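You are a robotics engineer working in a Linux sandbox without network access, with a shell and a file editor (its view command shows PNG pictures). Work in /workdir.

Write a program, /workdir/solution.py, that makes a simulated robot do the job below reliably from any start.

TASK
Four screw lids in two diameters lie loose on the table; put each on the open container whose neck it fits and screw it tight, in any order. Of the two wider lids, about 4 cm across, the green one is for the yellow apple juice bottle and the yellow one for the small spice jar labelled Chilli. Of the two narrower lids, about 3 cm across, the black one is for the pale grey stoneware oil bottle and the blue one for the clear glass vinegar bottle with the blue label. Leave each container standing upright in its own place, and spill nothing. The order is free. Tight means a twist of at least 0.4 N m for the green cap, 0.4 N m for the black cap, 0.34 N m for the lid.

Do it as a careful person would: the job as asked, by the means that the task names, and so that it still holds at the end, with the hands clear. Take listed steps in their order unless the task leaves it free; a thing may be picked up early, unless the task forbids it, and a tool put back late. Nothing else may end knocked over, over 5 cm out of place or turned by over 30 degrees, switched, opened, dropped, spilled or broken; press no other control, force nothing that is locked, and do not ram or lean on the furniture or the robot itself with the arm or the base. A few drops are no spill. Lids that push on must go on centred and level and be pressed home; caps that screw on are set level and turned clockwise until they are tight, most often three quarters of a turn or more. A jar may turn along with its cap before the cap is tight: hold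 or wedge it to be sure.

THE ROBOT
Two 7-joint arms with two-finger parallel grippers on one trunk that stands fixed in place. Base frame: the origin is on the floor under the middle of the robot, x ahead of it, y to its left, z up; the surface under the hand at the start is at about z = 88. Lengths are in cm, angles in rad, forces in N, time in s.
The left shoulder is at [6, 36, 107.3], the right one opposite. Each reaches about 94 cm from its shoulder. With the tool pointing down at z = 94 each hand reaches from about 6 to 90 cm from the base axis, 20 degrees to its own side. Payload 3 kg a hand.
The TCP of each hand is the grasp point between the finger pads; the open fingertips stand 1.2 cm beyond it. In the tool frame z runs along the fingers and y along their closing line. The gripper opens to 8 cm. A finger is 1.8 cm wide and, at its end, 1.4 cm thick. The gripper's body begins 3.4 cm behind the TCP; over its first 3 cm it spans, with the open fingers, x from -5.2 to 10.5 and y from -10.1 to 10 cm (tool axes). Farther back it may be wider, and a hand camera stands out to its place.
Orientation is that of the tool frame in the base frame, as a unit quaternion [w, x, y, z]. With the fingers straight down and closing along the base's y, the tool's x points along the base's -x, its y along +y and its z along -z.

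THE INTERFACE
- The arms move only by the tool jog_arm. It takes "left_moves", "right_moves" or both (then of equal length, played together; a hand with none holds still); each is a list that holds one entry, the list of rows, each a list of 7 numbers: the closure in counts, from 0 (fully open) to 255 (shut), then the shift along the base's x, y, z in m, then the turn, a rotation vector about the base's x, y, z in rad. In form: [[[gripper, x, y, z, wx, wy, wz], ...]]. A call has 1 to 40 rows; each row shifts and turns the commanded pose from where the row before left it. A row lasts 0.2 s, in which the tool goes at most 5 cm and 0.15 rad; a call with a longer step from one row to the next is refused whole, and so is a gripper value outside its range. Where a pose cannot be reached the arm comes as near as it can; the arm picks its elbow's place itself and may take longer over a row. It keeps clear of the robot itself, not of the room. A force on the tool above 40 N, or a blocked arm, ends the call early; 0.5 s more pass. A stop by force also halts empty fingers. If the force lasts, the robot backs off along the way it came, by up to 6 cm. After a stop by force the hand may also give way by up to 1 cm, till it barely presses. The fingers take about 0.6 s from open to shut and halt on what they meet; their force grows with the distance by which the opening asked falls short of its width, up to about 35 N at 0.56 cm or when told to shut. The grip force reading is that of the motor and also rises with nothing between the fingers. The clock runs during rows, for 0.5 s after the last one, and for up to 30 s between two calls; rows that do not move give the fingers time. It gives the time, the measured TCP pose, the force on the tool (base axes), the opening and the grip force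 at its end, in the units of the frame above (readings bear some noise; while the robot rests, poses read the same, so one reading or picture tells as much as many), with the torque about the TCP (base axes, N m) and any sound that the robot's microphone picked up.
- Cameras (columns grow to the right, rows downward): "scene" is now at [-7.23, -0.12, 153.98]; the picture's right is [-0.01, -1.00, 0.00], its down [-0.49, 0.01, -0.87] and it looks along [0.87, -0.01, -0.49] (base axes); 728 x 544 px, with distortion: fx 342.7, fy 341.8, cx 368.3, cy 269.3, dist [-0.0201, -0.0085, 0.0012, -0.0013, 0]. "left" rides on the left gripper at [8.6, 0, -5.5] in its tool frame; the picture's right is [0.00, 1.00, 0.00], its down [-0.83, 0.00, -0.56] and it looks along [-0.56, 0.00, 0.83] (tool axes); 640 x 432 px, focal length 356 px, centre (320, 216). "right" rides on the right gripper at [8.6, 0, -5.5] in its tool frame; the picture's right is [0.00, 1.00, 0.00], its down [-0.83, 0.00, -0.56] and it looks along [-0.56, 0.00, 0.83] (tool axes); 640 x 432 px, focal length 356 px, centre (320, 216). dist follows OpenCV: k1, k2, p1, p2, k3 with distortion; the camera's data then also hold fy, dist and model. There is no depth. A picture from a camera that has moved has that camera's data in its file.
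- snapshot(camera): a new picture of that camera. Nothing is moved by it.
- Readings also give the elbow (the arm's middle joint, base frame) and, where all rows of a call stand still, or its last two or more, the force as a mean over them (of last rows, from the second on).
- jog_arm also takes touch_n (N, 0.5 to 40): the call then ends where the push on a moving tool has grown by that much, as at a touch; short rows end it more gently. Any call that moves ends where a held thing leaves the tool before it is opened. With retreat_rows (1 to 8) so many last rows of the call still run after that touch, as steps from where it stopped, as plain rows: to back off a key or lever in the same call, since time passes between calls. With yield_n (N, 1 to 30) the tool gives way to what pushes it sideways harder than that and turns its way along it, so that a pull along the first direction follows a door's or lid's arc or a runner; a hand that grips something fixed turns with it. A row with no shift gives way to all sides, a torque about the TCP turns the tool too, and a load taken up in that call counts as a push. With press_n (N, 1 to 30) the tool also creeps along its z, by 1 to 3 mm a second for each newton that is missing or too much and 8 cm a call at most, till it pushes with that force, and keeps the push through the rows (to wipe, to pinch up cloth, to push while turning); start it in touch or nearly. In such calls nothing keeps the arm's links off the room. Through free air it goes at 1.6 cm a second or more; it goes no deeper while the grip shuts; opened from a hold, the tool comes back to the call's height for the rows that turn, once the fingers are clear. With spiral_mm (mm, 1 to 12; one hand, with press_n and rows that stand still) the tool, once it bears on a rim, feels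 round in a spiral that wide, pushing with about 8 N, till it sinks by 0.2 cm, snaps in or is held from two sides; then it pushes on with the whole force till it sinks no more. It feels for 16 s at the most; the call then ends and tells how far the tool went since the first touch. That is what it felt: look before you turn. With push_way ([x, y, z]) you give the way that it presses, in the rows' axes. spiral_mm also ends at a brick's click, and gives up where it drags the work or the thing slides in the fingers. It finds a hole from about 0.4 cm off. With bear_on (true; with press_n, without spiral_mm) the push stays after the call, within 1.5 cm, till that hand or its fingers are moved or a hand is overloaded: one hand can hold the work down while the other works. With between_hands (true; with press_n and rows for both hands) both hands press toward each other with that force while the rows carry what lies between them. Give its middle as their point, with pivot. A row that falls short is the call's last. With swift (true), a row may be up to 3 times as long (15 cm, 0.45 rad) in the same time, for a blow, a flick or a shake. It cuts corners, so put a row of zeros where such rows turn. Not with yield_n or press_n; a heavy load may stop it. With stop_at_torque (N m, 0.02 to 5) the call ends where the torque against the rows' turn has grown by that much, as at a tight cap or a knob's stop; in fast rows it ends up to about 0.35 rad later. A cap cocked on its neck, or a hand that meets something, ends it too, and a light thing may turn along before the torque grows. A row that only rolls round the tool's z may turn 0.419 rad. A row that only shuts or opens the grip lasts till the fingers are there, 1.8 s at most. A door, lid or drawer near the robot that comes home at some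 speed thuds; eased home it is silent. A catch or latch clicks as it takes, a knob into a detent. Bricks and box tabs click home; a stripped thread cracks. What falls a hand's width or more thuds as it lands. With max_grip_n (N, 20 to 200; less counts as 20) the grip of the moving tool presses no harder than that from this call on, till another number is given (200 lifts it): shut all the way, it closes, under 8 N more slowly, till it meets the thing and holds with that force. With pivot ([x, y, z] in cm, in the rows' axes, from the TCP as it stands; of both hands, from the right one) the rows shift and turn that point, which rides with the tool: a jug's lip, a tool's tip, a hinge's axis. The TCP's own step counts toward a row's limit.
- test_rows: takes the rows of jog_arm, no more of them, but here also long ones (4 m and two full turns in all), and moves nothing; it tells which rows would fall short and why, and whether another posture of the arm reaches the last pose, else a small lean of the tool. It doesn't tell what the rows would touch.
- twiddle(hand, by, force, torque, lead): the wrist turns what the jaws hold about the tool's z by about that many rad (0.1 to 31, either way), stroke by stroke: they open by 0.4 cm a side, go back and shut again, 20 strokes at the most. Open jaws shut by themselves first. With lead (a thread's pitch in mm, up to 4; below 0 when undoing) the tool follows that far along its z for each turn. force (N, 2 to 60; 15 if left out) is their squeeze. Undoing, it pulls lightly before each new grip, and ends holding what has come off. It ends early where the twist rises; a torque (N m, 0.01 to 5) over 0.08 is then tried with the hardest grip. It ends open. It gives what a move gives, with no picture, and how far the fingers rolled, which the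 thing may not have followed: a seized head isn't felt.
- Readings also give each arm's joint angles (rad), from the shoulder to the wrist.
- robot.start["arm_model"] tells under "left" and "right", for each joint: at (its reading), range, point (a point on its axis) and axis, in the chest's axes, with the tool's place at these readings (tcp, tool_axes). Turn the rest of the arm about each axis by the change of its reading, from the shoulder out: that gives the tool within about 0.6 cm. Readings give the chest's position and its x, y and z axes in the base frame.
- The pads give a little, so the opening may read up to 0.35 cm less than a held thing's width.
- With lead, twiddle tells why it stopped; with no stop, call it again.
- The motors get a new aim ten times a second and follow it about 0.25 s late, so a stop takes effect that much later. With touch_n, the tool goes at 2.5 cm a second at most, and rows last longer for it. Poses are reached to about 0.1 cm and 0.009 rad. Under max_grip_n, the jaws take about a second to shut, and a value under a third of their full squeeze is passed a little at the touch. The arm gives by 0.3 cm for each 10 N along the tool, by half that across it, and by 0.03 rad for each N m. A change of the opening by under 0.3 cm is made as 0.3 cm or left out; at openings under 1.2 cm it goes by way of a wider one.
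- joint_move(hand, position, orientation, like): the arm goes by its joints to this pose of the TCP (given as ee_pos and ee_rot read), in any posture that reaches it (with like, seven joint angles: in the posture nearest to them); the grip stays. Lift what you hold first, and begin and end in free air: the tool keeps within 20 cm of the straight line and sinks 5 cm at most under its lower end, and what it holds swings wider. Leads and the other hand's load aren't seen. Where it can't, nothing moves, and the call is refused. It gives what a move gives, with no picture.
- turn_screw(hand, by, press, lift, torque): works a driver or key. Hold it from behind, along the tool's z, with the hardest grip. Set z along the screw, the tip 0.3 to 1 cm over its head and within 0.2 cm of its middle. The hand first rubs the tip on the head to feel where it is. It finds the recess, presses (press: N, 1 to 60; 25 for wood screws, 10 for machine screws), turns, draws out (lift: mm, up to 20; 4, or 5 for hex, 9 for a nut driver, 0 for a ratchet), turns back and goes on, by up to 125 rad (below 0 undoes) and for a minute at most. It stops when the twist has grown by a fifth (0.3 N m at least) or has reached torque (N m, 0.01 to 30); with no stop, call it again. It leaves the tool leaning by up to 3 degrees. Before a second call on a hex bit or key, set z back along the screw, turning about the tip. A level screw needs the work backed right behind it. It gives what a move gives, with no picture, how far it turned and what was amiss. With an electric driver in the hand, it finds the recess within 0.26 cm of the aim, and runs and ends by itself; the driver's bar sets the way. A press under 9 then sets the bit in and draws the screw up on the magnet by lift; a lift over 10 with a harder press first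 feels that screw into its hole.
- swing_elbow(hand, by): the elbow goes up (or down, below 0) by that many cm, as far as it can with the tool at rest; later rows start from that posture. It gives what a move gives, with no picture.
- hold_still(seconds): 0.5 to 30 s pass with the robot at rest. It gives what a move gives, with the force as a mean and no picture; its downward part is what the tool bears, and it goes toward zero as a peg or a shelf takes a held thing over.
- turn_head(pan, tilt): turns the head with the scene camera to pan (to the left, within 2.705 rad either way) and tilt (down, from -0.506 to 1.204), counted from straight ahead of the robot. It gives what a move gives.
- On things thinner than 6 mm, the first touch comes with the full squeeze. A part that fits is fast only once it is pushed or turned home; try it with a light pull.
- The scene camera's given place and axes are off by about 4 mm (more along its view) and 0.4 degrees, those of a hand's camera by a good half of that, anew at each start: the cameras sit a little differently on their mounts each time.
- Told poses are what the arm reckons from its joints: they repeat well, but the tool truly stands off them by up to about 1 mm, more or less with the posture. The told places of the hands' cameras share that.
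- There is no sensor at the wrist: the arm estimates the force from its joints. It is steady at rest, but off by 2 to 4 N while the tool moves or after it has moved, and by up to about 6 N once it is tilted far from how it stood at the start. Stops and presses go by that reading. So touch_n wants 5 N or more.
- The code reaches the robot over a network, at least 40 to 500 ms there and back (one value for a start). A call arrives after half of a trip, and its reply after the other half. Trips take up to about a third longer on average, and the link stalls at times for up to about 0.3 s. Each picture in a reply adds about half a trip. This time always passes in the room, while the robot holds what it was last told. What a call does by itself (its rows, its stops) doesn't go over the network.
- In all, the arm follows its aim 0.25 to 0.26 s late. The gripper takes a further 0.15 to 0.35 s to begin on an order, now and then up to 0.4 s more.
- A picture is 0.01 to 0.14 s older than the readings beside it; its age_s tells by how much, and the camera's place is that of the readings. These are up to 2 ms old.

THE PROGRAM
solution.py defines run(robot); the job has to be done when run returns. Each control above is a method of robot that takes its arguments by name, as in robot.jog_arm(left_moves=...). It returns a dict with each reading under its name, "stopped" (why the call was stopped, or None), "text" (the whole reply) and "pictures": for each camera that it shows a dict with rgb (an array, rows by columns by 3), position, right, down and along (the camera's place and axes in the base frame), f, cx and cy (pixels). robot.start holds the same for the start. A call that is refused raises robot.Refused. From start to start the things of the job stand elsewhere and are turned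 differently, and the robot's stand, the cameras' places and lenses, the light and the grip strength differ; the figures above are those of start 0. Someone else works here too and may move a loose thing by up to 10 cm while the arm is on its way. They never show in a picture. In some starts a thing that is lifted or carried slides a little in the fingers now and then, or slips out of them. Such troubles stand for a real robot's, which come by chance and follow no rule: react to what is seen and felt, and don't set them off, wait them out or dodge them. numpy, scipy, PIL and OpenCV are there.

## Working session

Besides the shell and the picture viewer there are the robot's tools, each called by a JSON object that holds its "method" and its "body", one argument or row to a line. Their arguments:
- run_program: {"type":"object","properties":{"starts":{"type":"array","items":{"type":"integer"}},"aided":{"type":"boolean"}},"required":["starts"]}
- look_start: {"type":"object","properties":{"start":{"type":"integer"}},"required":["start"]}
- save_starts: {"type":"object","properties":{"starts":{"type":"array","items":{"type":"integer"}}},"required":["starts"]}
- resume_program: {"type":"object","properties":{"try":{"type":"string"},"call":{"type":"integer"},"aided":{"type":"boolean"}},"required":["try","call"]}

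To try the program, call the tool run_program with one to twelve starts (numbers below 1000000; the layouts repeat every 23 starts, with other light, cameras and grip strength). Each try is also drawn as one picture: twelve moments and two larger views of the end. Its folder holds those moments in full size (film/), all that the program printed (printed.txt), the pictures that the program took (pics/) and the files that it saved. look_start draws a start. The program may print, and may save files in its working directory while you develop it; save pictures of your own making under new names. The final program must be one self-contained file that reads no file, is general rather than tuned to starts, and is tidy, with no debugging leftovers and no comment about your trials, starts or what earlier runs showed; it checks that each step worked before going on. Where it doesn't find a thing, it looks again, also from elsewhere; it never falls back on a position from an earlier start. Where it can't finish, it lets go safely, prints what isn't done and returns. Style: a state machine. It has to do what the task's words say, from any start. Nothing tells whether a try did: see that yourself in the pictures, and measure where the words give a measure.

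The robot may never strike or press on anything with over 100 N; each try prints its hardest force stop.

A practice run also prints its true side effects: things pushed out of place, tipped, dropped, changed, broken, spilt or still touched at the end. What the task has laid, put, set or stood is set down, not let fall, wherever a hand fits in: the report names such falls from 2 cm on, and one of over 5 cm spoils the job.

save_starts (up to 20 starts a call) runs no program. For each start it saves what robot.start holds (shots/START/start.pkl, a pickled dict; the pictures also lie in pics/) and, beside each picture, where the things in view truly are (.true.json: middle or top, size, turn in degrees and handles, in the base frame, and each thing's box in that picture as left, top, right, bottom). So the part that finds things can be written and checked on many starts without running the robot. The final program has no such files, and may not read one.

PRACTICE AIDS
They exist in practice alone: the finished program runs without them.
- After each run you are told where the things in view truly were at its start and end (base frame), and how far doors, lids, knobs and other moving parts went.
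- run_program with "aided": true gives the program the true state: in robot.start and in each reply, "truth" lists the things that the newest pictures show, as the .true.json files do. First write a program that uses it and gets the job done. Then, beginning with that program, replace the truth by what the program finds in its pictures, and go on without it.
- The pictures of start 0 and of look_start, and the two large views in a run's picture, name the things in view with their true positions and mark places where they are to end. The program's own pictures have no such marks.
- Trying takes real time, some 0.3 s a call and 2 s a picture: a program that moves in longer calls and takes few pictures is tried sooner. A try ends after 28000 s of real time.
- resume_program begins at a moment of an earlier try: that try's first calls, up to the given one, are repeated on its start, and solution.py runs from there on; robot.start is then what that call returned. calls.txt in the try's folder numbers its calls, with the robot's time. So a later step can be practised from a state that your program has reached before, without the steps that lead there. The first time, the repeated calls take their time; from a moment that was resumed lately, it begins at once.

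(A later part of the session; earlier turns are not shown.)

View /workdir/runs/030_start221/film.png

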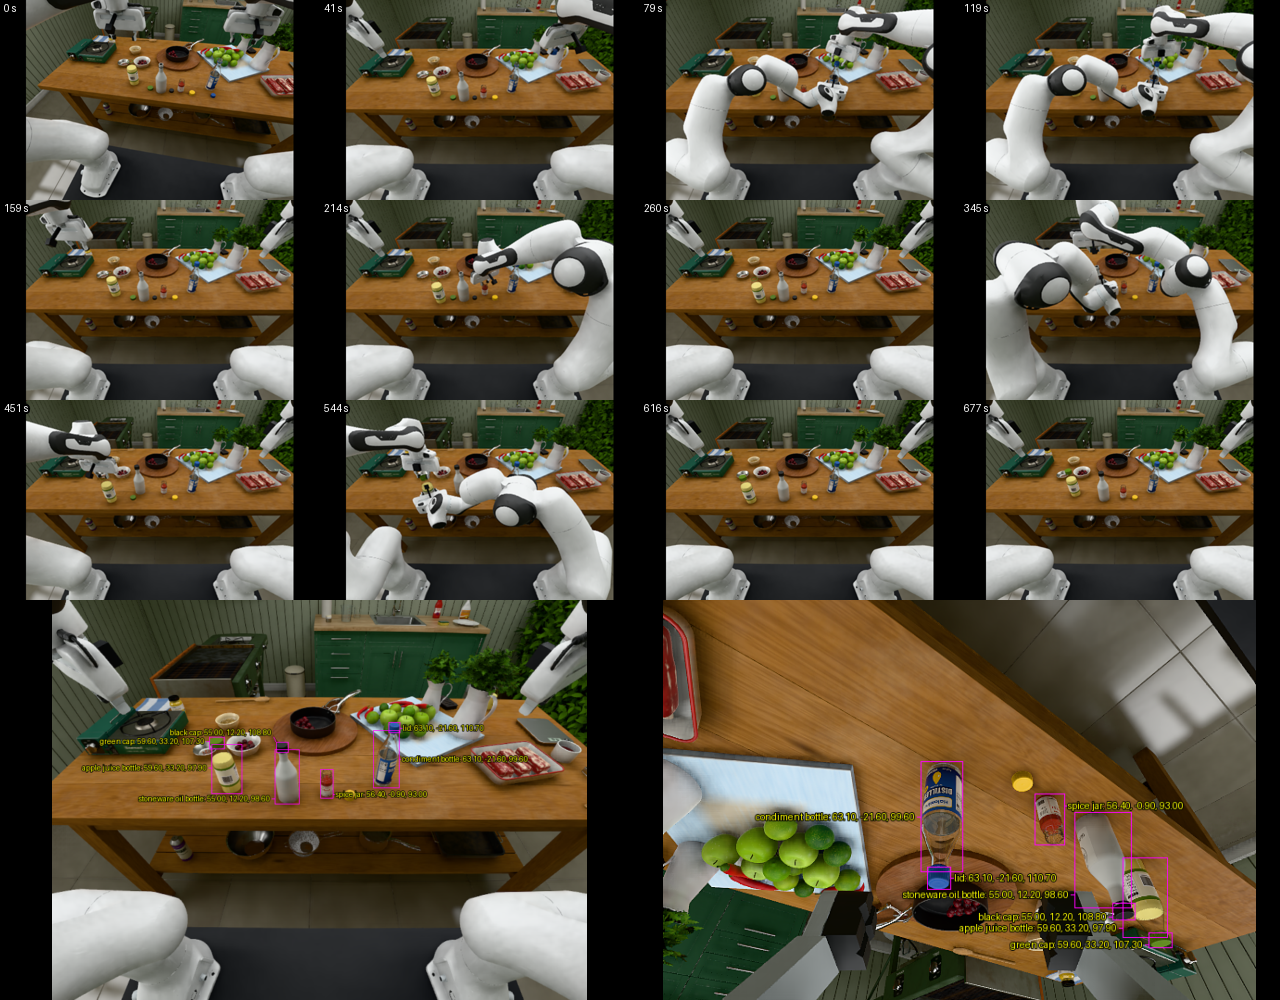

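```bash
cd /workdir/runs; for s in 221 223; do cut -c1-100 030_start$s/printed.txt | uniq -c | head -30; awk '{printf "%s:%s:%s ",$1,int($2),substr($4,1,3)}' 030_start$s/calls.txt | cut -c1-4500 | fold -w 4500 | sed 's/:jog//g' ; echo; ls 030_start$s/pics/*.png | xargs -n1 basename | tr '\n' ' ' | sed 's/.png//g'; echo; done
```

```text
     10 RELEASE: the right hand was stopped: stopped in row 4 (right hand): the force on the tool passed its
      1 Not done: the yellow lid is not tight on the spice jar.
1:1:tur 2:2:joi 3:4:joi 4:5:joi 5:7:joi 6:7:sna 7:7:sna 8:7:sna 9:20 10:21:joi 11:23:joi 12:29 13:29:sna 14:31 15:33 16:34 17:39 18:40:joi 19:41:joi 20:43 21:45:joi 22:47:joi 23:54 24:54:sna 25:55 26:59 27:60 28:63:joi 29:65:joi 30:67 31:67:sna 32:68 33:70 34:72 35:76 36:78 37:80 38:81 39:83 40:90 41:93 42:95 43:97 44:102 45:104 46:106 47:108 48:112 49:113 50:116 51:118 52:119 53:120 54:121 55:123 56:124 57:125 58:126 59:127 60:129 61:130 62:132 63:134:joi 64:137:joi 65:138 66:140 67:145 68:147:joi 69:149:joi 70:149:sna 71:149:sna 72:150:sna 73:157 74:158:joi 75:160:joi 76:162 77:162:sna 78:164 79:166 80:167 81:169 82:172 83:174 84:175 85:178 86:179:joi 87:181:joi 88:181:sna 89:181:sna 90:181:sna 91:188 92:190:joi 93:192:joi 94:197 95:197:sna 96:199 97:201 98:202 99:204 100:205 101:207 102:208 103:209 104:211 105:212 106:213 107:215 108:216 109:217 110:219 111:220 112:221 113:223 114:224 115:225 116:227 117:228 118:229 119:231 120:232 121:233 122:235 123:236 124:237 125:239 126:240 127:241 128:243 129:244 130:245 131:247 132:248 133:249 134:252 135:256 136:258:joi 137:260:joi 138:260:sna 139:260:sna 140:260:sna 141:267 142:269:joi 143:270:joi 144:272 145:272:sna 146:274 147:276 148:277 149:279 150:281 151:283 152:284 153:286 154:288 155:290:joi 156:291:joi 157:291:sna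 158:291:sna 159:292:sna 160:297 161:299:joi 162:300:joi 163:307 164:307:sna 165:309 166:310 167:312 168:317 169:319:joi 170:321:joi 171:323 172:325:joi 173:327:joi 174:333 175:334:sna 176:337 177:339 178:342:joi 179:344:joi 180:346 181:346:sna 182:348 183:349 184:352 185:356 186:359 187:361 188:363 189:365 190:370 191:372 192:375 193:376 194:382 195:384 196:387 197:388 198:394 199:396 200:398 201:400 202:401 203:402 204:403 205:404 206:405 207:407 208:408 209:410 210:413:joi 211:415:joi 212:416 213:419 214:423 215:425:joi 216:427:joi 217:427:sna 218:427:sna 219:427:sna 220:435 221:436:joi 222:438:joi 223:441 224:441:sna 225:443 226:445 227:447 228:448 229:451 230:452 231:454 232:456 233:457:joi 234:459:joi 235:459:sna 236:459:sna 237:459:sna 238:465 239:467:joi 240:469:joi 241:475 242:475:sna 243:477 244:479 245:481 246:486 247:487:joi 248:488:joi 249:490 250:492:joi 251:494:joi 252:501 253:501:sna 254:503 255:506 256:507 257:509:joi 258:511:joi 259:513 260:513:sna 261:515 262:516 263:519 264:522 265:524 266:527 267:528 268:529 269:534 270:535 271:538 272:539 273:544 274:546 275:549 276:551 277:556 278:558 279:560 280:562 281:563 282:564 283:565 284:566 285:567 286:569 287:571 288:573:joi 289:574:joi 290:576 291:579 292:583 293:586:joi 294:588:joi 295:588:sna 296:588:sna 297:588:sna 298:593 299:594:joi 300:596:joi 301:597 302:598:sna 303:599 304:601 305:603 306:605 307:608 308:609 309:611 310:613 311:614:joi 312:616:joi 313:616:sna 314:616:sna 315:616:sna 316:620 317:621:joi 318:623:joi 319:624 320:625:sna 321:626 322:628 323:630 324:632 325:634 326:636 327:638 328:640 329:641:joi 330:643:joi 331:643:sna 332:643:sna 333:643:sna 334:648 335:650:joi 336:652:joi 337:657 338:657:sna 339:659 340:661 341:663 342:664 343:666 344:668 345:669 346:673 347:675:joi 348:676:joi 349:676:sna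 350:677:sna 351:677:sna 

000_left 000_right 000_scene 007_scene 008_left 009_right 016_right 031_left 040_right 091_scene 092_left 093_right 099_left 112_scene 113_left 114_right 120_right 168_scene 169_left 170_right 175_left 189_scene 190_left 191_right 196_right 209_left 216_right 256_scene 257_left 258_right 263_left 275_scene 276_left 277_right 282_left 294_right 302_left 339_scene 340_left 341_right 346_left 357_scene 358_left 359_right 364_left 375_scene 376_left 377_right 382_right 393_scene 394_left 395_right 
      1 FETCH: the right hand was stopped: stopped in row 13 (right hand): the held thing left the tool; the
      1 RELEASE: the left hand was stopped: stopped in row 3 (left hand): the force on the tool passed its l
      2 RELEASE: the left hand was stopped: stopped in row 4 (left hand): the force on the tool passed its l
      2 RELEASE: the left hand was stopped: stopped in row 2 (left hand): the force on the tool passed its l
      4 RELEASE: the left hand was stopped: stopped in row 4 (left hand): the force on the tool passed its l
      1 RELEASE: the left hand was stopped: stopped in row 2 (left hand): the force on the tool passed its l
      4 RELEASE: the left hand was stopped: stopped in row 3 (left hand): the force on the tool passed its l
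      5 RELEASE: the left hand was stopped: stopped in row 4 (left hand): the force on the tool passed its l
      3 RELEASE: the left hand was stopped: stopped in row 2 (left hand): the force on the tool passed its l
      4 RELEASE: the left hand was stopped: stopped in row 3 (left hand): the force on the tool passed its l
1:1:tur 2:2:joi 3:3:joi 4:5:joi 5:7:joi 6:7:sna 7:7:sna 8:7:sna 9:13 10:15:joi 11:16:joi 12:22 13:22:sna 14:24 15:26 16:28 17:31 18:33 19:35 20:37:joi 21:38:joi 22:38:sna 23:38:sna 24:38:sna 25:44 26:46:joi 27:47:joi 28:53 29:53:sna 30:55 31:57 32:59 33:64 34:65:joi 35:66:joi 36:68 37:70:joi 38:72:joi 39:78 40:78:sna 41:80 42:83 43:85 44:86:joi 45:88:joi 46:90 47:91 48:91:sna 49:92 50:94 51:96 52:100 53:102 54:104 55:106 56:110 57:112 58:114 59:116 60:120 61:122 62:124 63:126 64:132 65:134 66:136 67:138 68:142 69:144 70:146 71:147 72:150 73:151 74:152 75:154 76:155 77:156 78:158 79:159 80:160 81:162 82:164 83:165:joi 84:167:joi 85:168 86:171 87:175 88:177:joi 89:179:joi 90:179:sna 91:179:sna 92:179:sna 93:187 94:188:joi 95:189:joi 96:191 97:191:sna 98:194 99:195 100:197 101:198 102:206 103:211 104:212 105:214 106:216 107:218:joi 108:219:joi 109:220:sna 110:220:sna 111:220:sna 112:226 113:227:joi 114:229:joi 115:235 116:235:sna 117:237 118:239 119:240 120:245 121:246:joi 122:248:joi 123:249 124:251:joi 125:253:joi 126:260 127:260:sna 128:262 129:265 130:266 131:268 132:270:joi 133:271:joi 134:274 135:274:sna 136:275 137:276 138:279 139:285 140:289 141:290 142:293 143:294 144:299 145:300 146:303 147:304 148:309 149:311 150:313 151:315 152:320 153:321 154:324 155:325 156:326 157:328 158:329 159:330 160:332 161:334 162:336:joi 163:337:joi 164:339 165:341 166:345 167:347:joi 168:350:joi 169:350:sna 170:350:sna 171:350:sna 172:358 173:359:joi 174:360:joi 175:365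 176:365:sna 177:367 178:369 179:370 180:372 181:374 182:376 183:378 184:380 185:383 186:385:joi 187:387:joi 188:387:sna 189:387:sna 190:387:sna 191:393 192:395:joi 193:397:joi 194:404 195:404:sna 196:406 197:407 198:409 199:414 200:416:joi 201:418:joi 202:419 203:421:joi 204:423:joi 205:430 206:430:sna 207:431 208:435 209:436 210:437 211:439:joi 212:441:joi 213:444 214:444:sna 215:445 216:446 217:449 218:466 219:470 220:473 221:476 222:477 223:478 224:482 225:485 226:487 227:488 228:490 229:494 230:497 231:499 232:500 233:501 234:505 235:508 236:510 237:511 238:513 239:516 240:518 241:520 242:521 243:523 244:524 245:525 246:526 247:528 248:530 249:532:joi 250:534:joi 251:535 252:538 253:542 254:545:joi 255:547:joi 256:547:sna 257:547:sna 258:547:sna 259:552 260:554:joi 261:555:joi 262:562 263:562:sna 264:564 265:565 266:568 267:573 268:574:joi 269:576:joi 270:578 271:580:joi 272:582:joi 273:584:joi 274:591 275:591:sna 276:593 277:596 278:598 279:600:joi 280:602:joi 281:607 282:608:sna 283:609 284:610 285:613 286:630 287:635 288:637 289:640 290:640 291:642 292:646 293:648 294:650 295:652 296:657 297:659 298:661 299:662 300:668 301:669 302:672 303:673 304:674 305:675 306:677 307:678 308:679 309:681 310:684 311:686:joi 312:688:joi 313:689 314:692 315:696 316:698:joi 317:700:joi 318:700:sna 319:700:sna 320:700:sna 321:705 322:706:joi 323:708:joi 324:710 325:710:sna 326:712 327:714 328:715 329:717 330:720 331:729 332:730 333:732 334:733 335:736 336:737:joi 337:739:joi 338:739:sna 339:739:sna 340:739:sna 341:743 342:745:joi 343:747:joi 344:751 345:751:sna 346:753 347:755 348:756 349:758 350:761 351:763 352:765 353:766 354:767 355:768 356:770 357:771 358:773 359:774 360:775 361:776 362:778 363:778 364:780 365:781 366:783 367:784 368:786 369:787 370:788 371:790 372:791 373:793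 374:794 375:795 376:796 377:797 378:799 379:800 380:801 381:803 382:804 383:805 384:806 385:808 386:809 387:810 388:812 389:813

000_left 000_right 000_scene 007_scene 008_left 009_right 016_right 027_scene 028_left 029_right 036_right 051_left 061_right 114_scene 115_left 116_right 122_left 136_scene 137_left 138_right 144_left 156_right 165_left 204_scene 205_left 206_right 211_left 224_scene 225_left 226_right 231_left 244_right 252_left 297_scene 298_left 299_right 304_right 317_left 325_right 363_scene 364_left 365_right 370_left 384_scene 385_left 386_right 391_left 488_scene 489_left 490_right 495_left 506_scene 507_left 508_right 
```

```bash
cd /workdir/dev; cat > probe.py <<'E'
import numpy as np
def show(r,h):
    print(r[h+'_ee_pos'],r[h+'_ft_force'],r[h+'_grip_width'],(r['stopped'] or '')[:60],[(t['name'],t['centre'],t['tilt'],t['foot_top_z']) for t in r.get('truth',[]) if 'jar' in t['name'] or 'oil' in t['name']])
def run(robot):
    h='right' if robot.start['right_grasp_force']>10 else 'left'
    show(robot.start,h)
    for i in range(4): show(robot.jog_arm(**{h+'_moves':[[[255,0,0,-0.002,0,0,0],[255,0,0,0,0,0,0]]]}),h)
E
cp probe.py ../solution.py
```

```text
(no output)
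```

{"method": "resume_program", "body": {
  "try": "runs/030_start221",
  "call": 101,
  "aided": true
}}

```text
start 221: the program ran to its end; ended at 211 s after 4 calls; force stops 0; side effects: spice chilli is still touched; picture: runs/031_start221/film.png
truly, at the start (base frame, cm): apple juice bottle middle [59.6, 33.1, 97.9], turned 143.0 degrees; stoneware oil bottle middle [54.9, 12.3, 98.6], turned 74.0 degrees; condiment bottle middle [63.1, -21.6, 99.6], turned -35.0 degrees; spice jar middle [56.4, -1.1, 93.0], turned -94.0 degrees; lid middle [55.0, -23.0, 88.9], turned -90.0 degrees; green cap middle [55.0, 20.0, 88.8], turned -90.0 degrees; lid middle [55.0, -9.0, 88.9], turned -90.0 degrees
truly, at the end (base frame, cm): apple juice bottle middle [53.2, 28.1, 97.9], turned 143.0 degrees; stoneware oil bottle middle [54.9, 12.3, 98.6], turned 74.0 degrees; condiment bottle middle [63.1, -21.6, 99.6], turned -35.0 degrees; spice jar middle [59.1, -2.1, 93.0], turned -99.0 degrees; lid middle [55.0, -9.0, 88.9], turned -90.0 degrees; black cap middle [55.0, 5.0, 88.8], turned -90.0 degrees; lid middle [63.1, -21.6, 110.7], turned -179.0 degrees; green cap middle [55.0, 20.0, 88.8], turned -90.0 degrees; pitted cherry middle [94.2, 5.2, 91.6], turned -40.0 degrees; pitted cherry middle [93.7, 8.0, 91.6], turned -64.0 degrees; pitted cherry middle [95.7, 9.4, 91.6], turned -142.0 degrees; pitted cherry middle [96.8, 6.9, 91.7], turned -120.0 degrees; black pan middle [103.4, -2.5, 95.4], turned -52.0 degrees; red cherry middle [81.1, 31.7, 89.6], turned -149.0 degrees; red cherry middle [83.4, 30.4, 89.6], turned -90.0 degrees; pitted cherry middle [98.9, 9.3, 91.6], turned 165.0 degrees
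[59.11, -2.01, 98.81] [0.7, -1.9, 14.1] 3.2  [('stoneware oil bottle', [54.9, 12.3, 98.6], 0, [88.0, 109.3]), ('spice jar', [59.1, -2.2, 93.0], 1, [88.0, 98.1])]
[59.15, -1.98, 98.81] [0.2, -2.5, 17.9] 3.2  [('stoneware oil bottle', [54.9, 12.3, 98.6], 0, [88.0, 109.3]), ('spice jar', [59.1, -2.1, 93.0], 1, [88.0, 98.1])]
[59.16, -2.0, 98.81] [-0.6, -1.9, 19.5] 3.2  [('stoneware oil bottle', [54.9, 12.3, 98.6], 0, [88.0, 109.3]), ('spice jar', [59.1, -2.1, 93.0], 1, [88.0, 98.1])]
[59.16, -1.96, 98.8] [-0.5, -2.5, 23.8] 3.2  [('stoneware oil bottle', [54.9, 12.3, 98.6], 0, [88.0, 109.3]), ('spice jar', [59.1, -2.1, 93.0], 1, [88.0, 98.1])]
[59.19, -1.97, 98.76] [0.0, -2.3, 26.4] 3.2  [('stoneware oil bottle', [54.9, 12.3, 98.6], 0, [88.0, 109.3]), ('spice jar', [59.1, -2.1, 93.0], 1, [88.0, 98.1])]
```

```bash
cd /workdir/dev; sed -n '345,353p' ../runs/030_start223/calls.txt; sed -n '95,104p' ../runs/030_start221/calls.txt; cat > probe.py <<'E'
import numpy as np
def show(r,h):
    print(r[h+'_ee_pos'],r[h+'_ft_force'],r[h+'_wrist_torque'],r[h+'_grip_width'],r[h+'_grasp_force'],(r['stopped'] or '')[:60],[(t['name'],t['centre'],t['tilt'],t['foot_top_z']) for t in r.get('truth',[]) if 'jar' in t['name'] or 'oil' in t['name']])
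def run(robot):
    h='right' if robot.start['right_grasp_force']>10 else 'left'
    show(robot.start,h)
    show(robot.hold_still(seconds=1),h)
    show(robot.jog_arm(**{h+'_moves':[[[255,0,0,0.003,0,0,0]]*3+[[255,0,0,0,0,0,0]]]}),h)
E
cp probe.py ../solution.py
```

```text
345 751.6 s snapshot
346 753.5 s jog_arm
347 755.3 s jog_arm
348 756.9 s jog_arm
349 758.3 s jog_arm
350 761.9 s jog_arm
351 763.5 s jog_arm
352 765.0 s jog_arm
353 766.1 s jog_arm
95 197.6 s snapshot
96 199.8 s jog_arm
97 201.3 s jog_arm
98 202.9 s jog_arm
99 204.2 s jog_arm
100 205.8 s jog_arm
101 207.2 s jog_arm
102 208.5 s jog_arm
103 209.8 s jog_arm
104 211.1 s jog_arm
```

{"method": "resume_program", "body": {
  "try": "runs/030_start223",
  "call": 350,
  "aided": true
}}

```text
start 223: the program ran to its end; ended at 765 s after 2 calls; force stops 0; side effects: none; picture: runs/032_start223/film.png
truly, at the start (base frame, cm): apple juice bottle middle [46.1, 44.1, 97.9], turned 157.0 degrees; stoneware oil bottle middle [56.5, 23.1, 98.6], turned -92.0 degrees; condiment bottle middle [55.4, -33.0, 99.6], turned -124.0 degrees; spice jar middle [44.6, 16.2, 93.0], turned 90.0 degrees; green cap middle [50.0, 30.0, 88.8], turned -90.0 degrees; lid middle [50.0, -13.0, 88.9], turned -90.0 degrees; lid middle [50.0, 1.0, 88.9], turned -90.0 degrees; black cap middle [50.0, 15.0, 88.8], turned -90.0 degrees
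truly, at the end (base frame, cm): apple juice bottle middle [46.2, 43.9, 97.9], turned 157.0 degrees; stoneware oil bottle middle [56.7, 23.1, 98.6], turned -96.0 degrees; condiment bottle middle [55.3, -32.9, 99.6], turned -129.0 degrees; spice jar middle [45.1, 15.9, 93.0], turned 90.0 degrees; lid middle [45.1, 15.9, 97.4], turned -23.0 degrees; black cap middle [56.7, 23.1, 108.8], turned 178.0 degrees; green cap middle [46.2, 43.9, 107.4], turned -62.0 degrees; lid middle [55.3, -32.9, 110.7], turned 50.0 degrees; red cherry middle [76.1, 41.7, 89.6], turned -149.0 degrees; pitted cherry middle [86.4, 15.7, 91.6], turned 9.0 degrees; red cherry middle [78.4, 40.4, 89.6], turned -90.0 degrees; red cherry middle [75.5, 44.3, 89.6], turned 160.0 degrees; pitted cherry middle [87.0, 13.4, 91.6], turned 37.0 degrees; pitted cherry middle [88.2, 20.7, 91.6], turned -13.0 degrees; red cherry middle [78.5, 43.4, 89.6], turned -100.0 degrees; white cherry bowl middle [78.5, 43.5, 90.1], turned -90.0 degrees
[44.65, 16.14, 99.32] [-1.2, -1.8, -0.6] [0.21, 0.06, 0.07] 3.76 29.8  [('stoneware oil bottle', [56.7, 23.1, 98.6], 0, [88.0, 109.3]), ('spice jar', [44.9, 15.8, 93.1], 3, [88.0, 98.2])]
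[44.65, 16.12, 99.32] [-1.2, -1.6, -0.6] [0.19, 0.05, 0.07] 3.76 29.5  [('stoneware oil bottle', [56.7, 23.1, 98.6], 0, [88.0, 109.3]), ('spice jar', [44.9, 15.8, 93.1], 3, [88.0, 98.2])]
[44.69, 16.12, 100.24] [-1.5, -0.6, -2.0] [0.01, -0.12, -0.01] 0.0 20.3 stopped in row 4 (left hand): the held thing left the tool;  [('stoneware oil bottle', [56.7, 23.1, 98.6], 0, [88.0, 109.3]), ('spice jar', [45.1, 15.9, 93.0], 0, [88.0, 98.0])]
```

```bash
cd /workdir/dev; wc -l parts/*; cat parts/60_arms.py
```

```text
   30 parts/10_head.py
  132 parts/20_things.py
  171 parts/30_kin.py
  378 parts/40_plan.py
  245 parts/50_see.py
  107 parts/60_arms.py
  420 parts/70_job.py
 1483 total
# ---------------------------------------------------------------- moving

SHUT = 255
ROWS_PER_CALL = 39
SLOW_STEP = 0.9             # per row, wherever the hand might meet something
TURN_STEP = 0.14


class Arms:
    """The robot's two arms and its cameras."""

    def __init__(self, robot):
        self.robot = robot
        self.reading = robot.start
        self.closure = dict.fromkeys(HANDS, 0)
        self.mount_errors = {hand: mount_error(View(robot.start["pictures"][hand], self.balls(hand)),
                                               self.tool(hand), self.width(hand)) for hand in HANDS}

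    def call(self, control, **arguments):
        """Use a control and keep its readings; returns why it stopped early, if it did."""
        try:
            self.reading = getattr(self.robot, control)(**arguments)
        except self.robot.Refused as refusal:
            raise Setback(f"{control} was refused: {refusal}") from refusal
        return self.reading["stopped"]

    def read(self, hand, name):
        return np.array(self.reading[f"{hand}_{name}"])

    def tool(self, hand):
        w, x, y, z = self.read(hand, "ee_rot")
        return pose(self.read(hand, "ee_pos"), Rotation.from_quat([x, y, z, w]).as_matrix())

    def joints(self, hand):
        return self.read(hand, "joint angles")

    def width(self, hand):
        return float(self.read(hand, "grip_width"))

    def balls(self, hand):
        """The shape of an arm, with the lid or neck that its shut fingers may hold."""
        balls = body_balls(hand, self.joints(hand), self.width(hand))[0]
        return np.vstack([balls, (*self.tool(hand)[:3, 3], 2.3)]) if self.closure[hand] == SHUT else balls

    def twist(self, hand, xy):
        """The torque on a hand about the upright axis through a point, in N m."""
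        lever = (self.tool(hand)[:3, 3] - (*xy, TABLE)) / 100
        return (self.read(hand, "wrist_torque") + np.cross(lever, self.read(hand, "ft_force")))[2]

    def jog(self, hand, shift=(0, 0, 0), turn=(0, 0, 0), rows=1, rest=1, **options):
        """Shift and turn the tool in equal rows, then rest; returns why it stopped early, if it did."""
        closure = self.closure[hand]
        row = [closure, *(np.divide(shift, 100 * rows).tolist()), *(np.divide(turn, rows).tolist())]
        moves = [row] * rows + [[closure, 0, 0, 0, 0, 0, 0]] * rest
        return self.call("jog_arm", **{f"{hand}_moves": [moves]}, **options)

    def move(self, hand, goal, step=SLOW_STEP, tolerance=0.15):
        """Take the tool straight to a pose."""
        for _ in range(4):
            shift, turn = difference(self.tool(hand), goal)
            distance, angle = np.linalg.norm(shift), np.linalg.norm(turn)
            if distance < tolerance and angle < tolerance / 8:
                return
            rows = int(max(distance / step, angle / TURN_STEP)) + 1
            part = min(1, ROWS_PER_CALL / rows)
            stopped = self.jog(hand, part * shift, part * turn, min(rows, ROWS_PER_CALL))
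            if stopped:
                raise Setback(f"the {hand} hand was stopped: {stopped}")
        if np.linalg.norm(difference(self.tool(hand), goal)[0]) > tolerance + 0.3:
            raise Setback(f"the {hand} hand fell short")

    def grip(self, hand, opening):
        """Set the fingers to an opening; returns the width that they come to."""
        self.closure[hand] = int(round(SHUT * (1 - min(opening, 8.0) / 8)))
        self.jog(hand, rest=2)
        return self.width(hand)

    def swing(self, hand, joints):
        """Go by the joints to a posture; returns whether the robot found a way there."""
        if abs(self.joints(hand) - joints).max() < 0.12:
            return True
        tool = link_frames(hand, joints)[0, 7]
        x, y, z, w = Rotation.from_matrix(tool[:3, :3]).as_quat().tolist()
        try:
            self.reading = self.robot.joint_move(hand=hand, position=tool[:3, 3].tolist(),
                                                 orientation=[w, x, y, z], like=joints.tolist())
        except self.robot.Refused:
            return False
        if self.reading["stopped"]:
            raise Setback(f"the {hand} arm was stopped: {self.reading['stopped']}")
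        return abs(self.joints(hand) - joints).max() < 0.35

    def view(self, camera, hands=HANDS):
        """A new picture, in which the arms of these hands may hide things."""
        picture = self.robot.snapshot(camera=camera)["pictures"][camera]
        view = View(picture, np.vstack([self.balls(hand) for hand in hands]))
        if camera in HANDS:
            view.position += self.tool(camera)[:3, :3] @ self.mount_errors[camera]
        else:
            view.weight = SCENE_WEIGHT
        return view

    def close_view(self, hand):
        """A hand's view of what is right before it, where the other arm is only background."""
        return self.view(hand, [hand])
```

```bash
cd /workdir/dev; cat parts/70_job.py
```

```text
# ---------------------------------------------------------------- the job

FOUND = 0.45                # the least match that counts as seeing a thing in a survey
SURE = 0.55                 # a poorer match calls for views from elsewhere
CROWNED = 0.36              # the least match that counts as seeing a missing lid on its neck
SPOTTED = 0.14              # the least score that counts as seeing a thing in a close view
IN_PLACE = 1.5              # a hand follows a thing this far off its plan, and farther after failures
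LOOK_HEIGHT = 6.5           # a hand takes its last look from this far above its grip
SUNK = 0.55                 # a lid that has found the neck lies at least this far below the rim
LEAD = 0.055                # a lid sinks this far per rad
TIGHT = (4, 0.18), (7, 0)   # a lid is tight once so many last steps pass its twist by this mean (N m)
LEAST_TURN = 3.0            # a lid that stops sooner sits cocked
MOST_TURN = 8.0             # a lid that does not stop by then has missed the thread
MOST_FAILURES = 7           # for each container
MOST_SETBACKS = 35
MOST_CARRIES = 24


class State(Enum):
    SURVEY = auto()
    CHOOSE = auto()
    CARRY = auto()
    PUT_DOWN = auto()
    FETCH = auto()
    FLIP = auto()
    HOLD = auto()
    SEAT = auto()
    RESUME = auto()
    SCREW = auto()
    TIGHTEN = auto()
    UNSCREW = auto()
    RELEASE = auto()
    GIVE_UP = auto()
    DONE = auto()


class Job:
    """The state machine: each state is a method of the same name that returns the next state."""

    def __init__(self, robot):
        self.arms = Arms(robot)
        self.layout = Layout()
        self.container = None                   # the one that is being worked on
        self.step = None                        # the Route or Teamwork that is being carried out
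        self.routes = dict.fromkeys(HANDS)      # the route that each hand is on
        self.held = dict.fromkeys(HANDS)        # the route on which each hand took what it holds
        self.seated = None                      # the pose for gripping the lid on the neck
        self.carries = 0

    def run(self):
        """Go from state to state; the routes on which a setback came are not planned again."""
        state, setbacks = State.SURVEY, 0
        self.arms.call("turn_head", pan=0, tilt=0.8)
        while state is not State.DONE:
            try:
                state = getattr(self, state.name.lower())()
            except Setback as setback:
                print(f"{state.name}: {setback}")
                setbacks += 1
                if self.container:
                    self.container.failures += 1
                self.layout.shunned += [route for route in self.routes.values() if route]
                state = State.RELEASE if setbacks < MOST_SETBACKS else State.GIVE_UP
        self.report()

    def report(self):
        """Print what is not done."""
        for container in self.layout.containers:
            if not container.tight:
                print(f"Not done: the {container.lid.name} is not tight on the {container.name}.")
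            if container.away:
                print(f"Not done: the {container.name} is not back in its place.")

    # -- looking

    def find_things(self, views):
        """Place every thing that is not in a hand or on a neck, and the clutter; returns the poorest match.

        The first view is the scene camera's, whose place is corrected by where it shows the things.
        """
        layout = self.layout
        layout.front = table_front(views)
        places = GRID[(GRID_X > layout.front) & (GRID_X < 85)][:, abs(GRID_Y) < 65].reshape(-1, 2)
        loose = [each.lid for each in layout.containers if not (each.capped or self.lid_in_hand(each.lid))]
        poorest, scene_errors = 1.0, [np.zeros(2)]
        for thing in layout.containers + loose:
            xy, score = search(views, thing.look, places, thing.xy)
            poorest = min(poorest, score)
            if score > FOUND:
                thing.seen_at(spot(views, thing.look, xy, 2.4)[0])
                scene_errors.append(thing.xy - spot(views[:1], thing.look, thing.xy, 2.4)[0])
                for view in views:
                    view.hide(thing)
            elif thing in loose:
                thing.xy = None
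        for view in views:
            if view.weight == SCENE_WEIGHT:
                view.position[:2] += np.median(scene_errors, 0)
        layout.clutter_gap = clutter_gap(views, layout)
        return poorest

    def locate(self, hand, thing, drum):
        """A close look at a thing that should stand where the plan has it."""
        view = self.arms.close_view(hand)
        xy, score = spot([view], drum, thing.xy, 4)
        if score < SPOTTED or np.linalg.norm(xy - thing.xy) > IN_PLACE + 0.3 * self.container.failures:
            raise Setback(f"the {thing.name} is no longer where it was")
        thing.xy = xy
        if isinstance(thing, Lid):
            thing.upside_down = shows_inside(view, thing)
        return xy

    def aim(self, route):
        """The pose that sets the lid, as it lies in the fingers, level on the rim of its container."""
        container, tool, view = route.target, self.arms.tool(route.hand), self.arms.close_view(route.hand)
        level = rot("z", np.arctan2(tool[1, 0], tool[0, 0]))
        drop = grip_height(container.lid, route.lean) - TABLE
        upright = pose(tool[:3, 3] - (0, 0, drop), level)
        lid = find_held_lid(view, container.lid, upright)
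        slide, tilt = (np.linalg.norm(part) for part in difference(upright, lid))
        if slide > 0.7 or tilt > 0.15:
            raise Setback(f"the {container.lid.name} has slid in the fingers")
        rim = pose([*find_neck(view, container), TABLE + container.height], level)
        return rim @ np.linalg.inv(lid) @ tool, rim[:3, 3] + (0, 0, drop)

    # -- getting in and out

    def swing(self, hand, goal):
        """Take an arm through free air to a posture; the robot may refuse one way and take another."""
        planner, other_arm = Planner(self.layout, 0.0), self.arms.balls(OTHER[hand])
        for attempt in range(12):
            start = self.arms.joints(hand)
            waypoints = planner.waypoints(hand, start, goal, other_arm)
            middle = next(islice(waypoints, attempt, None), (start + goal) / 2)
            if self.arms.swing(hand, middle) and self.arms.swing(hand, goal):
                return
        raise Setback(f"the {hand} arm finds no way to its next posture")

    def enter(self, route):
        """Swing to the start of a route; one that cannot be got to is not planned again."""
        try:
            self.swing(route.hand, route.entry)
        except Setback:
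            self.layout.shunned.append(route)
            raise
        self.routes[route.hand] = route

    def leave(self, hand):
        """Back away from whatever the hand is at, rise and park."""
        arms, route, tool = self.arms, self.routes[hand], self.arms.tool(hand)
        if route:
            top = route.poses[0]
            if route.from_the_side:
                back = tool[:3, 2] * ((top[:3, 3] - tool[:3, 3]) @ tool[:3, 2])
                arms.move(hand, shifted(tool, back), tolerance=0.4)
                arms.move(hand, raised(top, tool[2, 3]), tolerance=0.4)
                tool = top
            arms.move(hand, pose([*tool[:2, 3], top[2, 3]], top[:3, :3]), step=1.5, tolerance=2.0)
            self.routes[hand] = None
        self.swing(hand, PARKED)

    # -- gripping

    def come_down(self, route, drum):
        """Bring the open fingers round a thing from above; returns the pose of the grip."""
        hand, tool = route.hand, route.poses[1]
        self.arms.grip(hand, route.opening)
        self.enter(route)
        self.arms.move(hand, shifted(tool, (0, 0, LOOK_HEIGHT)), tolerance=0.4)
        tool = pose([*self.locate(hand, route.target, drum), tool[2, 3]], tool[:3, :3])
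        self.arms.move(hand, shifted(tool, (0, 0, 2.5)))
        self.arms.move(hand, tool, step=0.6)
        return tool

    def shut(self, route):
        self.held[route.hand] = route
        self.arms.grip(route.hand, 0)
        self.check_grip(route.hand)

    def gripping(self, hand):
        route = self.held[hand]
        return route is not None and abs(self.arms.width(hand) + 0.12 - route.width) < 0.45

    def lid_in_hand(self, lid):
        return any(route and route.target is lid for route in self.held.values())

    def has_loose_lid(self, hand):
        return self.held[hand].target.xy is None and self.arms.width(hand) > 1.0

    def check_grip(self, hand):
        if not self.gripping(hand):
            raise Setback(f"the {hand} hand does not have the {self.held[hand].target.name} in its grip")

    def let_go(self, hand):
        self.arms.grip(hand, self.held[hand].opening)
        self.held[hand] = None

    # -- turning

    def twist(self):
        """The torque between the two hands about the lid's axis."""
        screwing, holding = (self.arms.twist(route.hand, self.seated[:2, 3])
                             for route in (self.step.screw, self.step.hold))
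        return (screwing - holding) / 2

    def regrip(self, ahead=0.0):
        """Take the lid anew, so far into a stroke; returns the twist that is read with no load."""
        route = self.step.screw
        self.let_go(route.hand)
        slack = self.twist()
        position = self.seated[:3, 3] - (0, 0, np.clip(LEAD * self.container.turned, 0, 0.25))
        self.arms.move(route.hand, pose(position, rot("z", -ahead) @ self.seated[:3, :3]))
        slack = (slack + self.twist()) / 2
        self.shut(route)
        return slack

    def turn(self, angle, lead=LEAD, **options):
        """Turn the lid clockwise; returns why that stopped early, if it did."""
        hand = self.step.screw.hand
        before = self.arms.tool(hand)
        stopped = self.arms.jog(hand, (0, 0, -lead * angle), (0, 0, -angle), int(abs(angle) / 0.07) + 1,
                                pivot=[*(self.seated - before)[:2, 3].tolist(), 0], **options)
        self.container.turned -= difference(before, self.arms.tool(hand))[1][2]
        for each in HANDS:
            self.check_grip(each)
        return stopped

    # -- the states

    def survey(self):
        """Find all things, if need be with more views from other postures; a missing lid may be on its neck."""
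        for hand in HANDS:
            self.leave(hand)
        views = [self.arms.view(camera) for camera in ("scene", *HANDS)]
        for lookout in LOOKOUTS:
            if self.find_things(deepcopy(views)) > SURE:
                return State.CHOOSE
            for hand in HANDS:
                self.swing(hand, lookout)
                views += [self.arms.view(hand), self.arms.view("scene")]
                self.swing(hand, PARKED)
        self.find_things(deepcopy(views))
        for each in self.layout.containers:
            if each.xy is not None and each.lid.xy is None and not self.lid_in_hand(each.lid):
                each.capped |= match(views, each.crown, around(each.xy, 0.6, 0.2), 0.4).max() > CROWNED
        return State.CHOOSE

    def choose(self):
        """Free the hands first, then close what can be closed, and last put back what was moved."""
        layout = self.layout
        for route in filter(None, self.held.values()):
            self.step = first_plan(layout, lambda planner: planner.put_down(route))
            return State.PUT_DOWN if self.step else State.GIVE_UP
        hopeful = [each for each in layout.containers if each.xy is not None and each.failures < MOST_FAILURES]
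        unfinished = [each for each in hopeful if not each.tight and (each.capped or each.lid.xy is not None)]
        self.container, self.step = next_step(layout, unfinished)
        if isinstance(self.step, Teamwork):
            return State.HOLD if self.container.capped else State.FETCH
        if self.step and self.carries < MOST_CARRIES:
            return State.CARRY
        for self.container in (each for each in layout.containers if each.away):
            self.step = first_plan(layout, lambda planner: planner.carry(self.container, self.container.home))
            if self.step and self.carries < MOST_CARRIES + 12:
                return State.CARRY
        return State.DONE

    def carry(self):
        """Move a thing to another spot, just off the table."""
        route = self.step
        hand, thing = route.hand, route.target
        self.carries += 1
        capped = isinstance(thing, Container) and thing.capped
        lifted = shifted(self.come_down(route, thing.crown if capped else thing.drum), (0, 0, CARRY_LIFT))
        thing.handled = True
        self.shut(route)
        self.arms.move(hand, lifted, step=0.4)
        for waypoint in route.poses[2:-1]:
            self.check_grip(hand)
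            self.arms.move(hand, raised(waypoint, lifted[2, 3]), step=0.7, tolerance=0.3)
        self.check_grip(hand)
        return State.RELEASE

    def put_down(self):
        """Lay a lid that is still in a hand on a free spot."""
        route = self.step
        self.enter(route)
        self.arms.move(route.hand, shifted(route.poses[1], (0, 0, 2.5)), tolerance=0.4)
        self.arms.move(route.hand, route.poses[1], step=0.3, tolerance=0.5)
        self.let_go(route.hand)
        route.target.xy = route.poses[1][:2, 3]
        return State.SURVEY

    def fetch(self):
        """Pick up the lid and wait with it."""
        route = self.step.fetch
        self.come_down(route, route.target.drum)
        route.target.xy = None
        self.shut(route)
        self.leave(route.hand)
        self.check_grip(route.hand)
        return State.FLIP if route.target.upside_down else State.HOLD

    def flip(self):
        """Turn a lid that lay upside down by passing it to the other hand."""
        routes = first_plan(self.layout, lambda planner: planner.handover(self.step.fetch))
        if not routes:
            raise Setback(f"there is no way to turn the {self.container.lid.name} over")
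        give, take = routes
        self.container.failures += 1
        self.arms.grip(take.hand, take.opening)
        for route in routes:
            self.enter(route)
            self.check_grip(give.hand)
            self.arms.move(route.hand, shifted(route.poses[1], -2.5 * route.poses[1][:3, 2]))
            self.arms.move(route.hand, route.poses[1], step=0.6)
        try:
            self.shut(take)
        except Setback:
            self.let_go(take.hand)
            raise
        self.let_go(give.hand)
        return State.RELEASE

    def hold(self):
        """Take the container from the side with the other hand."""
        route, container = self.step.hold, self.container
        hand, planned = route.hand, container.xy
        self.arms.grip(hand, route.opening)
        self.enter(route)
        self.arms.move(hand, route.poses[1], tolerance=0.4)
        shift = (*(self.locate(hand, container, container.drum) - planned), 0)
        self.arms.move(hand, shifted(route.poses[1], shift))
        self.arms.move(hand, shifted(route.poses[2], shift), step=0.6)
        container.handled = True
        self.shut(route)
        return State.RESUME if container.capped else State.SEAT

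    def seat(self):
        """Set the lid on the neck and press it lightly, feeling round for the neck if it does not sink."""
        route, container, arms = self.step.screw, self.container, self.arms
        hand = route.hand
        self.check_grip(hand)
        self.enter(route)
        arms.move(hand, pose([*container.xy, rim_height(container, route.lean) + 3.5], route.poses[1][:3, :3]))
        self.check_grip(hand)
        on_rim, grip = self.aim(route)
        arms.move(hand, shifted(on_rim, (0, 0, 1.5)))
        arms.move(hand, shifted(on_rim, (0, 0, 0.4)), step=0.4)
        for feel in ({"rest": 9, "press_n": 6}, {"rest": 2, "press_n": 8, "spiral_mm": 6}):
            arms.jog(hand, push_way=[0, 0, -1], **feel)
            self.check_grip(hand)
            moved = difference(on_rim, arms.tool(hand))[0]
            if -moved[2] > SUNK:
                self.seated = pose(grip + moved, route.poses[1][:3, :3])
                self.held[hand], container.capped, container.turned = route, True, 0.0
                return State.SCREW
        raise Setback(f"the {container.lid.name} did not sink onto the neck")

    def resume(self):
        """Take hold of a lid that already sits on its neck."""
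        self.seated = shifted(self.come_down(self.step.screw, self.container.crown), (0, 0, 0.25))
        self.shut(self.step.screw)
        return State.SCREW

    def screw(self):
        """Run the lid down by one stroke."""
        if self.turn(STROKE, stop_at_torque=0.35) or self.container.turned > MOST_TURN:
            return State.TIGHTEN
        self.regrip()
        return State.SCREW

    def tighten(self):
        """Turn on in small steps till the twist is reached or the fingers slip on the seated lid."""
        container = self.container
        slack, excess = self.regrip(), []
        for _ in range(12):
            self.turn(0.08, lead=0)
            excess.append(self.twist() - slack - container.lid.twist)
            if any(len(excess) >= steps and np.mean(excess[-steps:]) > margin for steps, margin in TIGHT):
                container.tight = container.turned > LEAST_TURN
                return State.RELEASE if container.tight else State.UNSCREW
        if container.turned > MOST_TURN:
            return State.UNSCREW
        self.regrip()
        return State.SCREW

    def unscrew(self):
        """Turn back a lid that sits cocked or has missed the thread, and lift it off."""
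        route, container = self.step.screw, self.container
        container.turned = min(container.turned, 5.0)
        while container.turned > -0.5:
            self.regrip(ahead=STROKE)
            self.turn(-STROKE)
        if not self.arms.jog(route.hand, (0, 0, 2), rows=6, touch_n=12):
            self.held[route.hand], container.capped = replace(route, target=container.lid), False
        raise Setback(f"the {container.lid.name} did not run down the thread")

    def release(self):
        """Withdraw the hands, the upper one first; only a loose lid stays in the fingers."""
        for hand in sorted(HANDS, key=lambda each: -self.arms.tool(each)[2, 3]):
            route, tool = self.held[hand], self.arms.tool(hand)
            if route is self.step and self.gripping(hand):
                self.arms.move(hand, raised(tool, route.poses[1][2, 3]), step=0.3, tolerance=0.3)
                route.target.xy = tool[:2, 3]
            if route and not self.has_loose_lid(hand):
                self.let_go(hand)
            self.leave(hand)
        return State.SURVEY

    def give_up(self):
        """Open the fingers from whatever stands on the table; a loose lid is not let fall."""
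        for hand in HANDS:
            if self.held[hand] and not self.has_loose_lid(hand):
                with suppress(Setback):
                    self.let_go(hand)
        return State.DONE


def run(robot):
    Job(robot).run()
```

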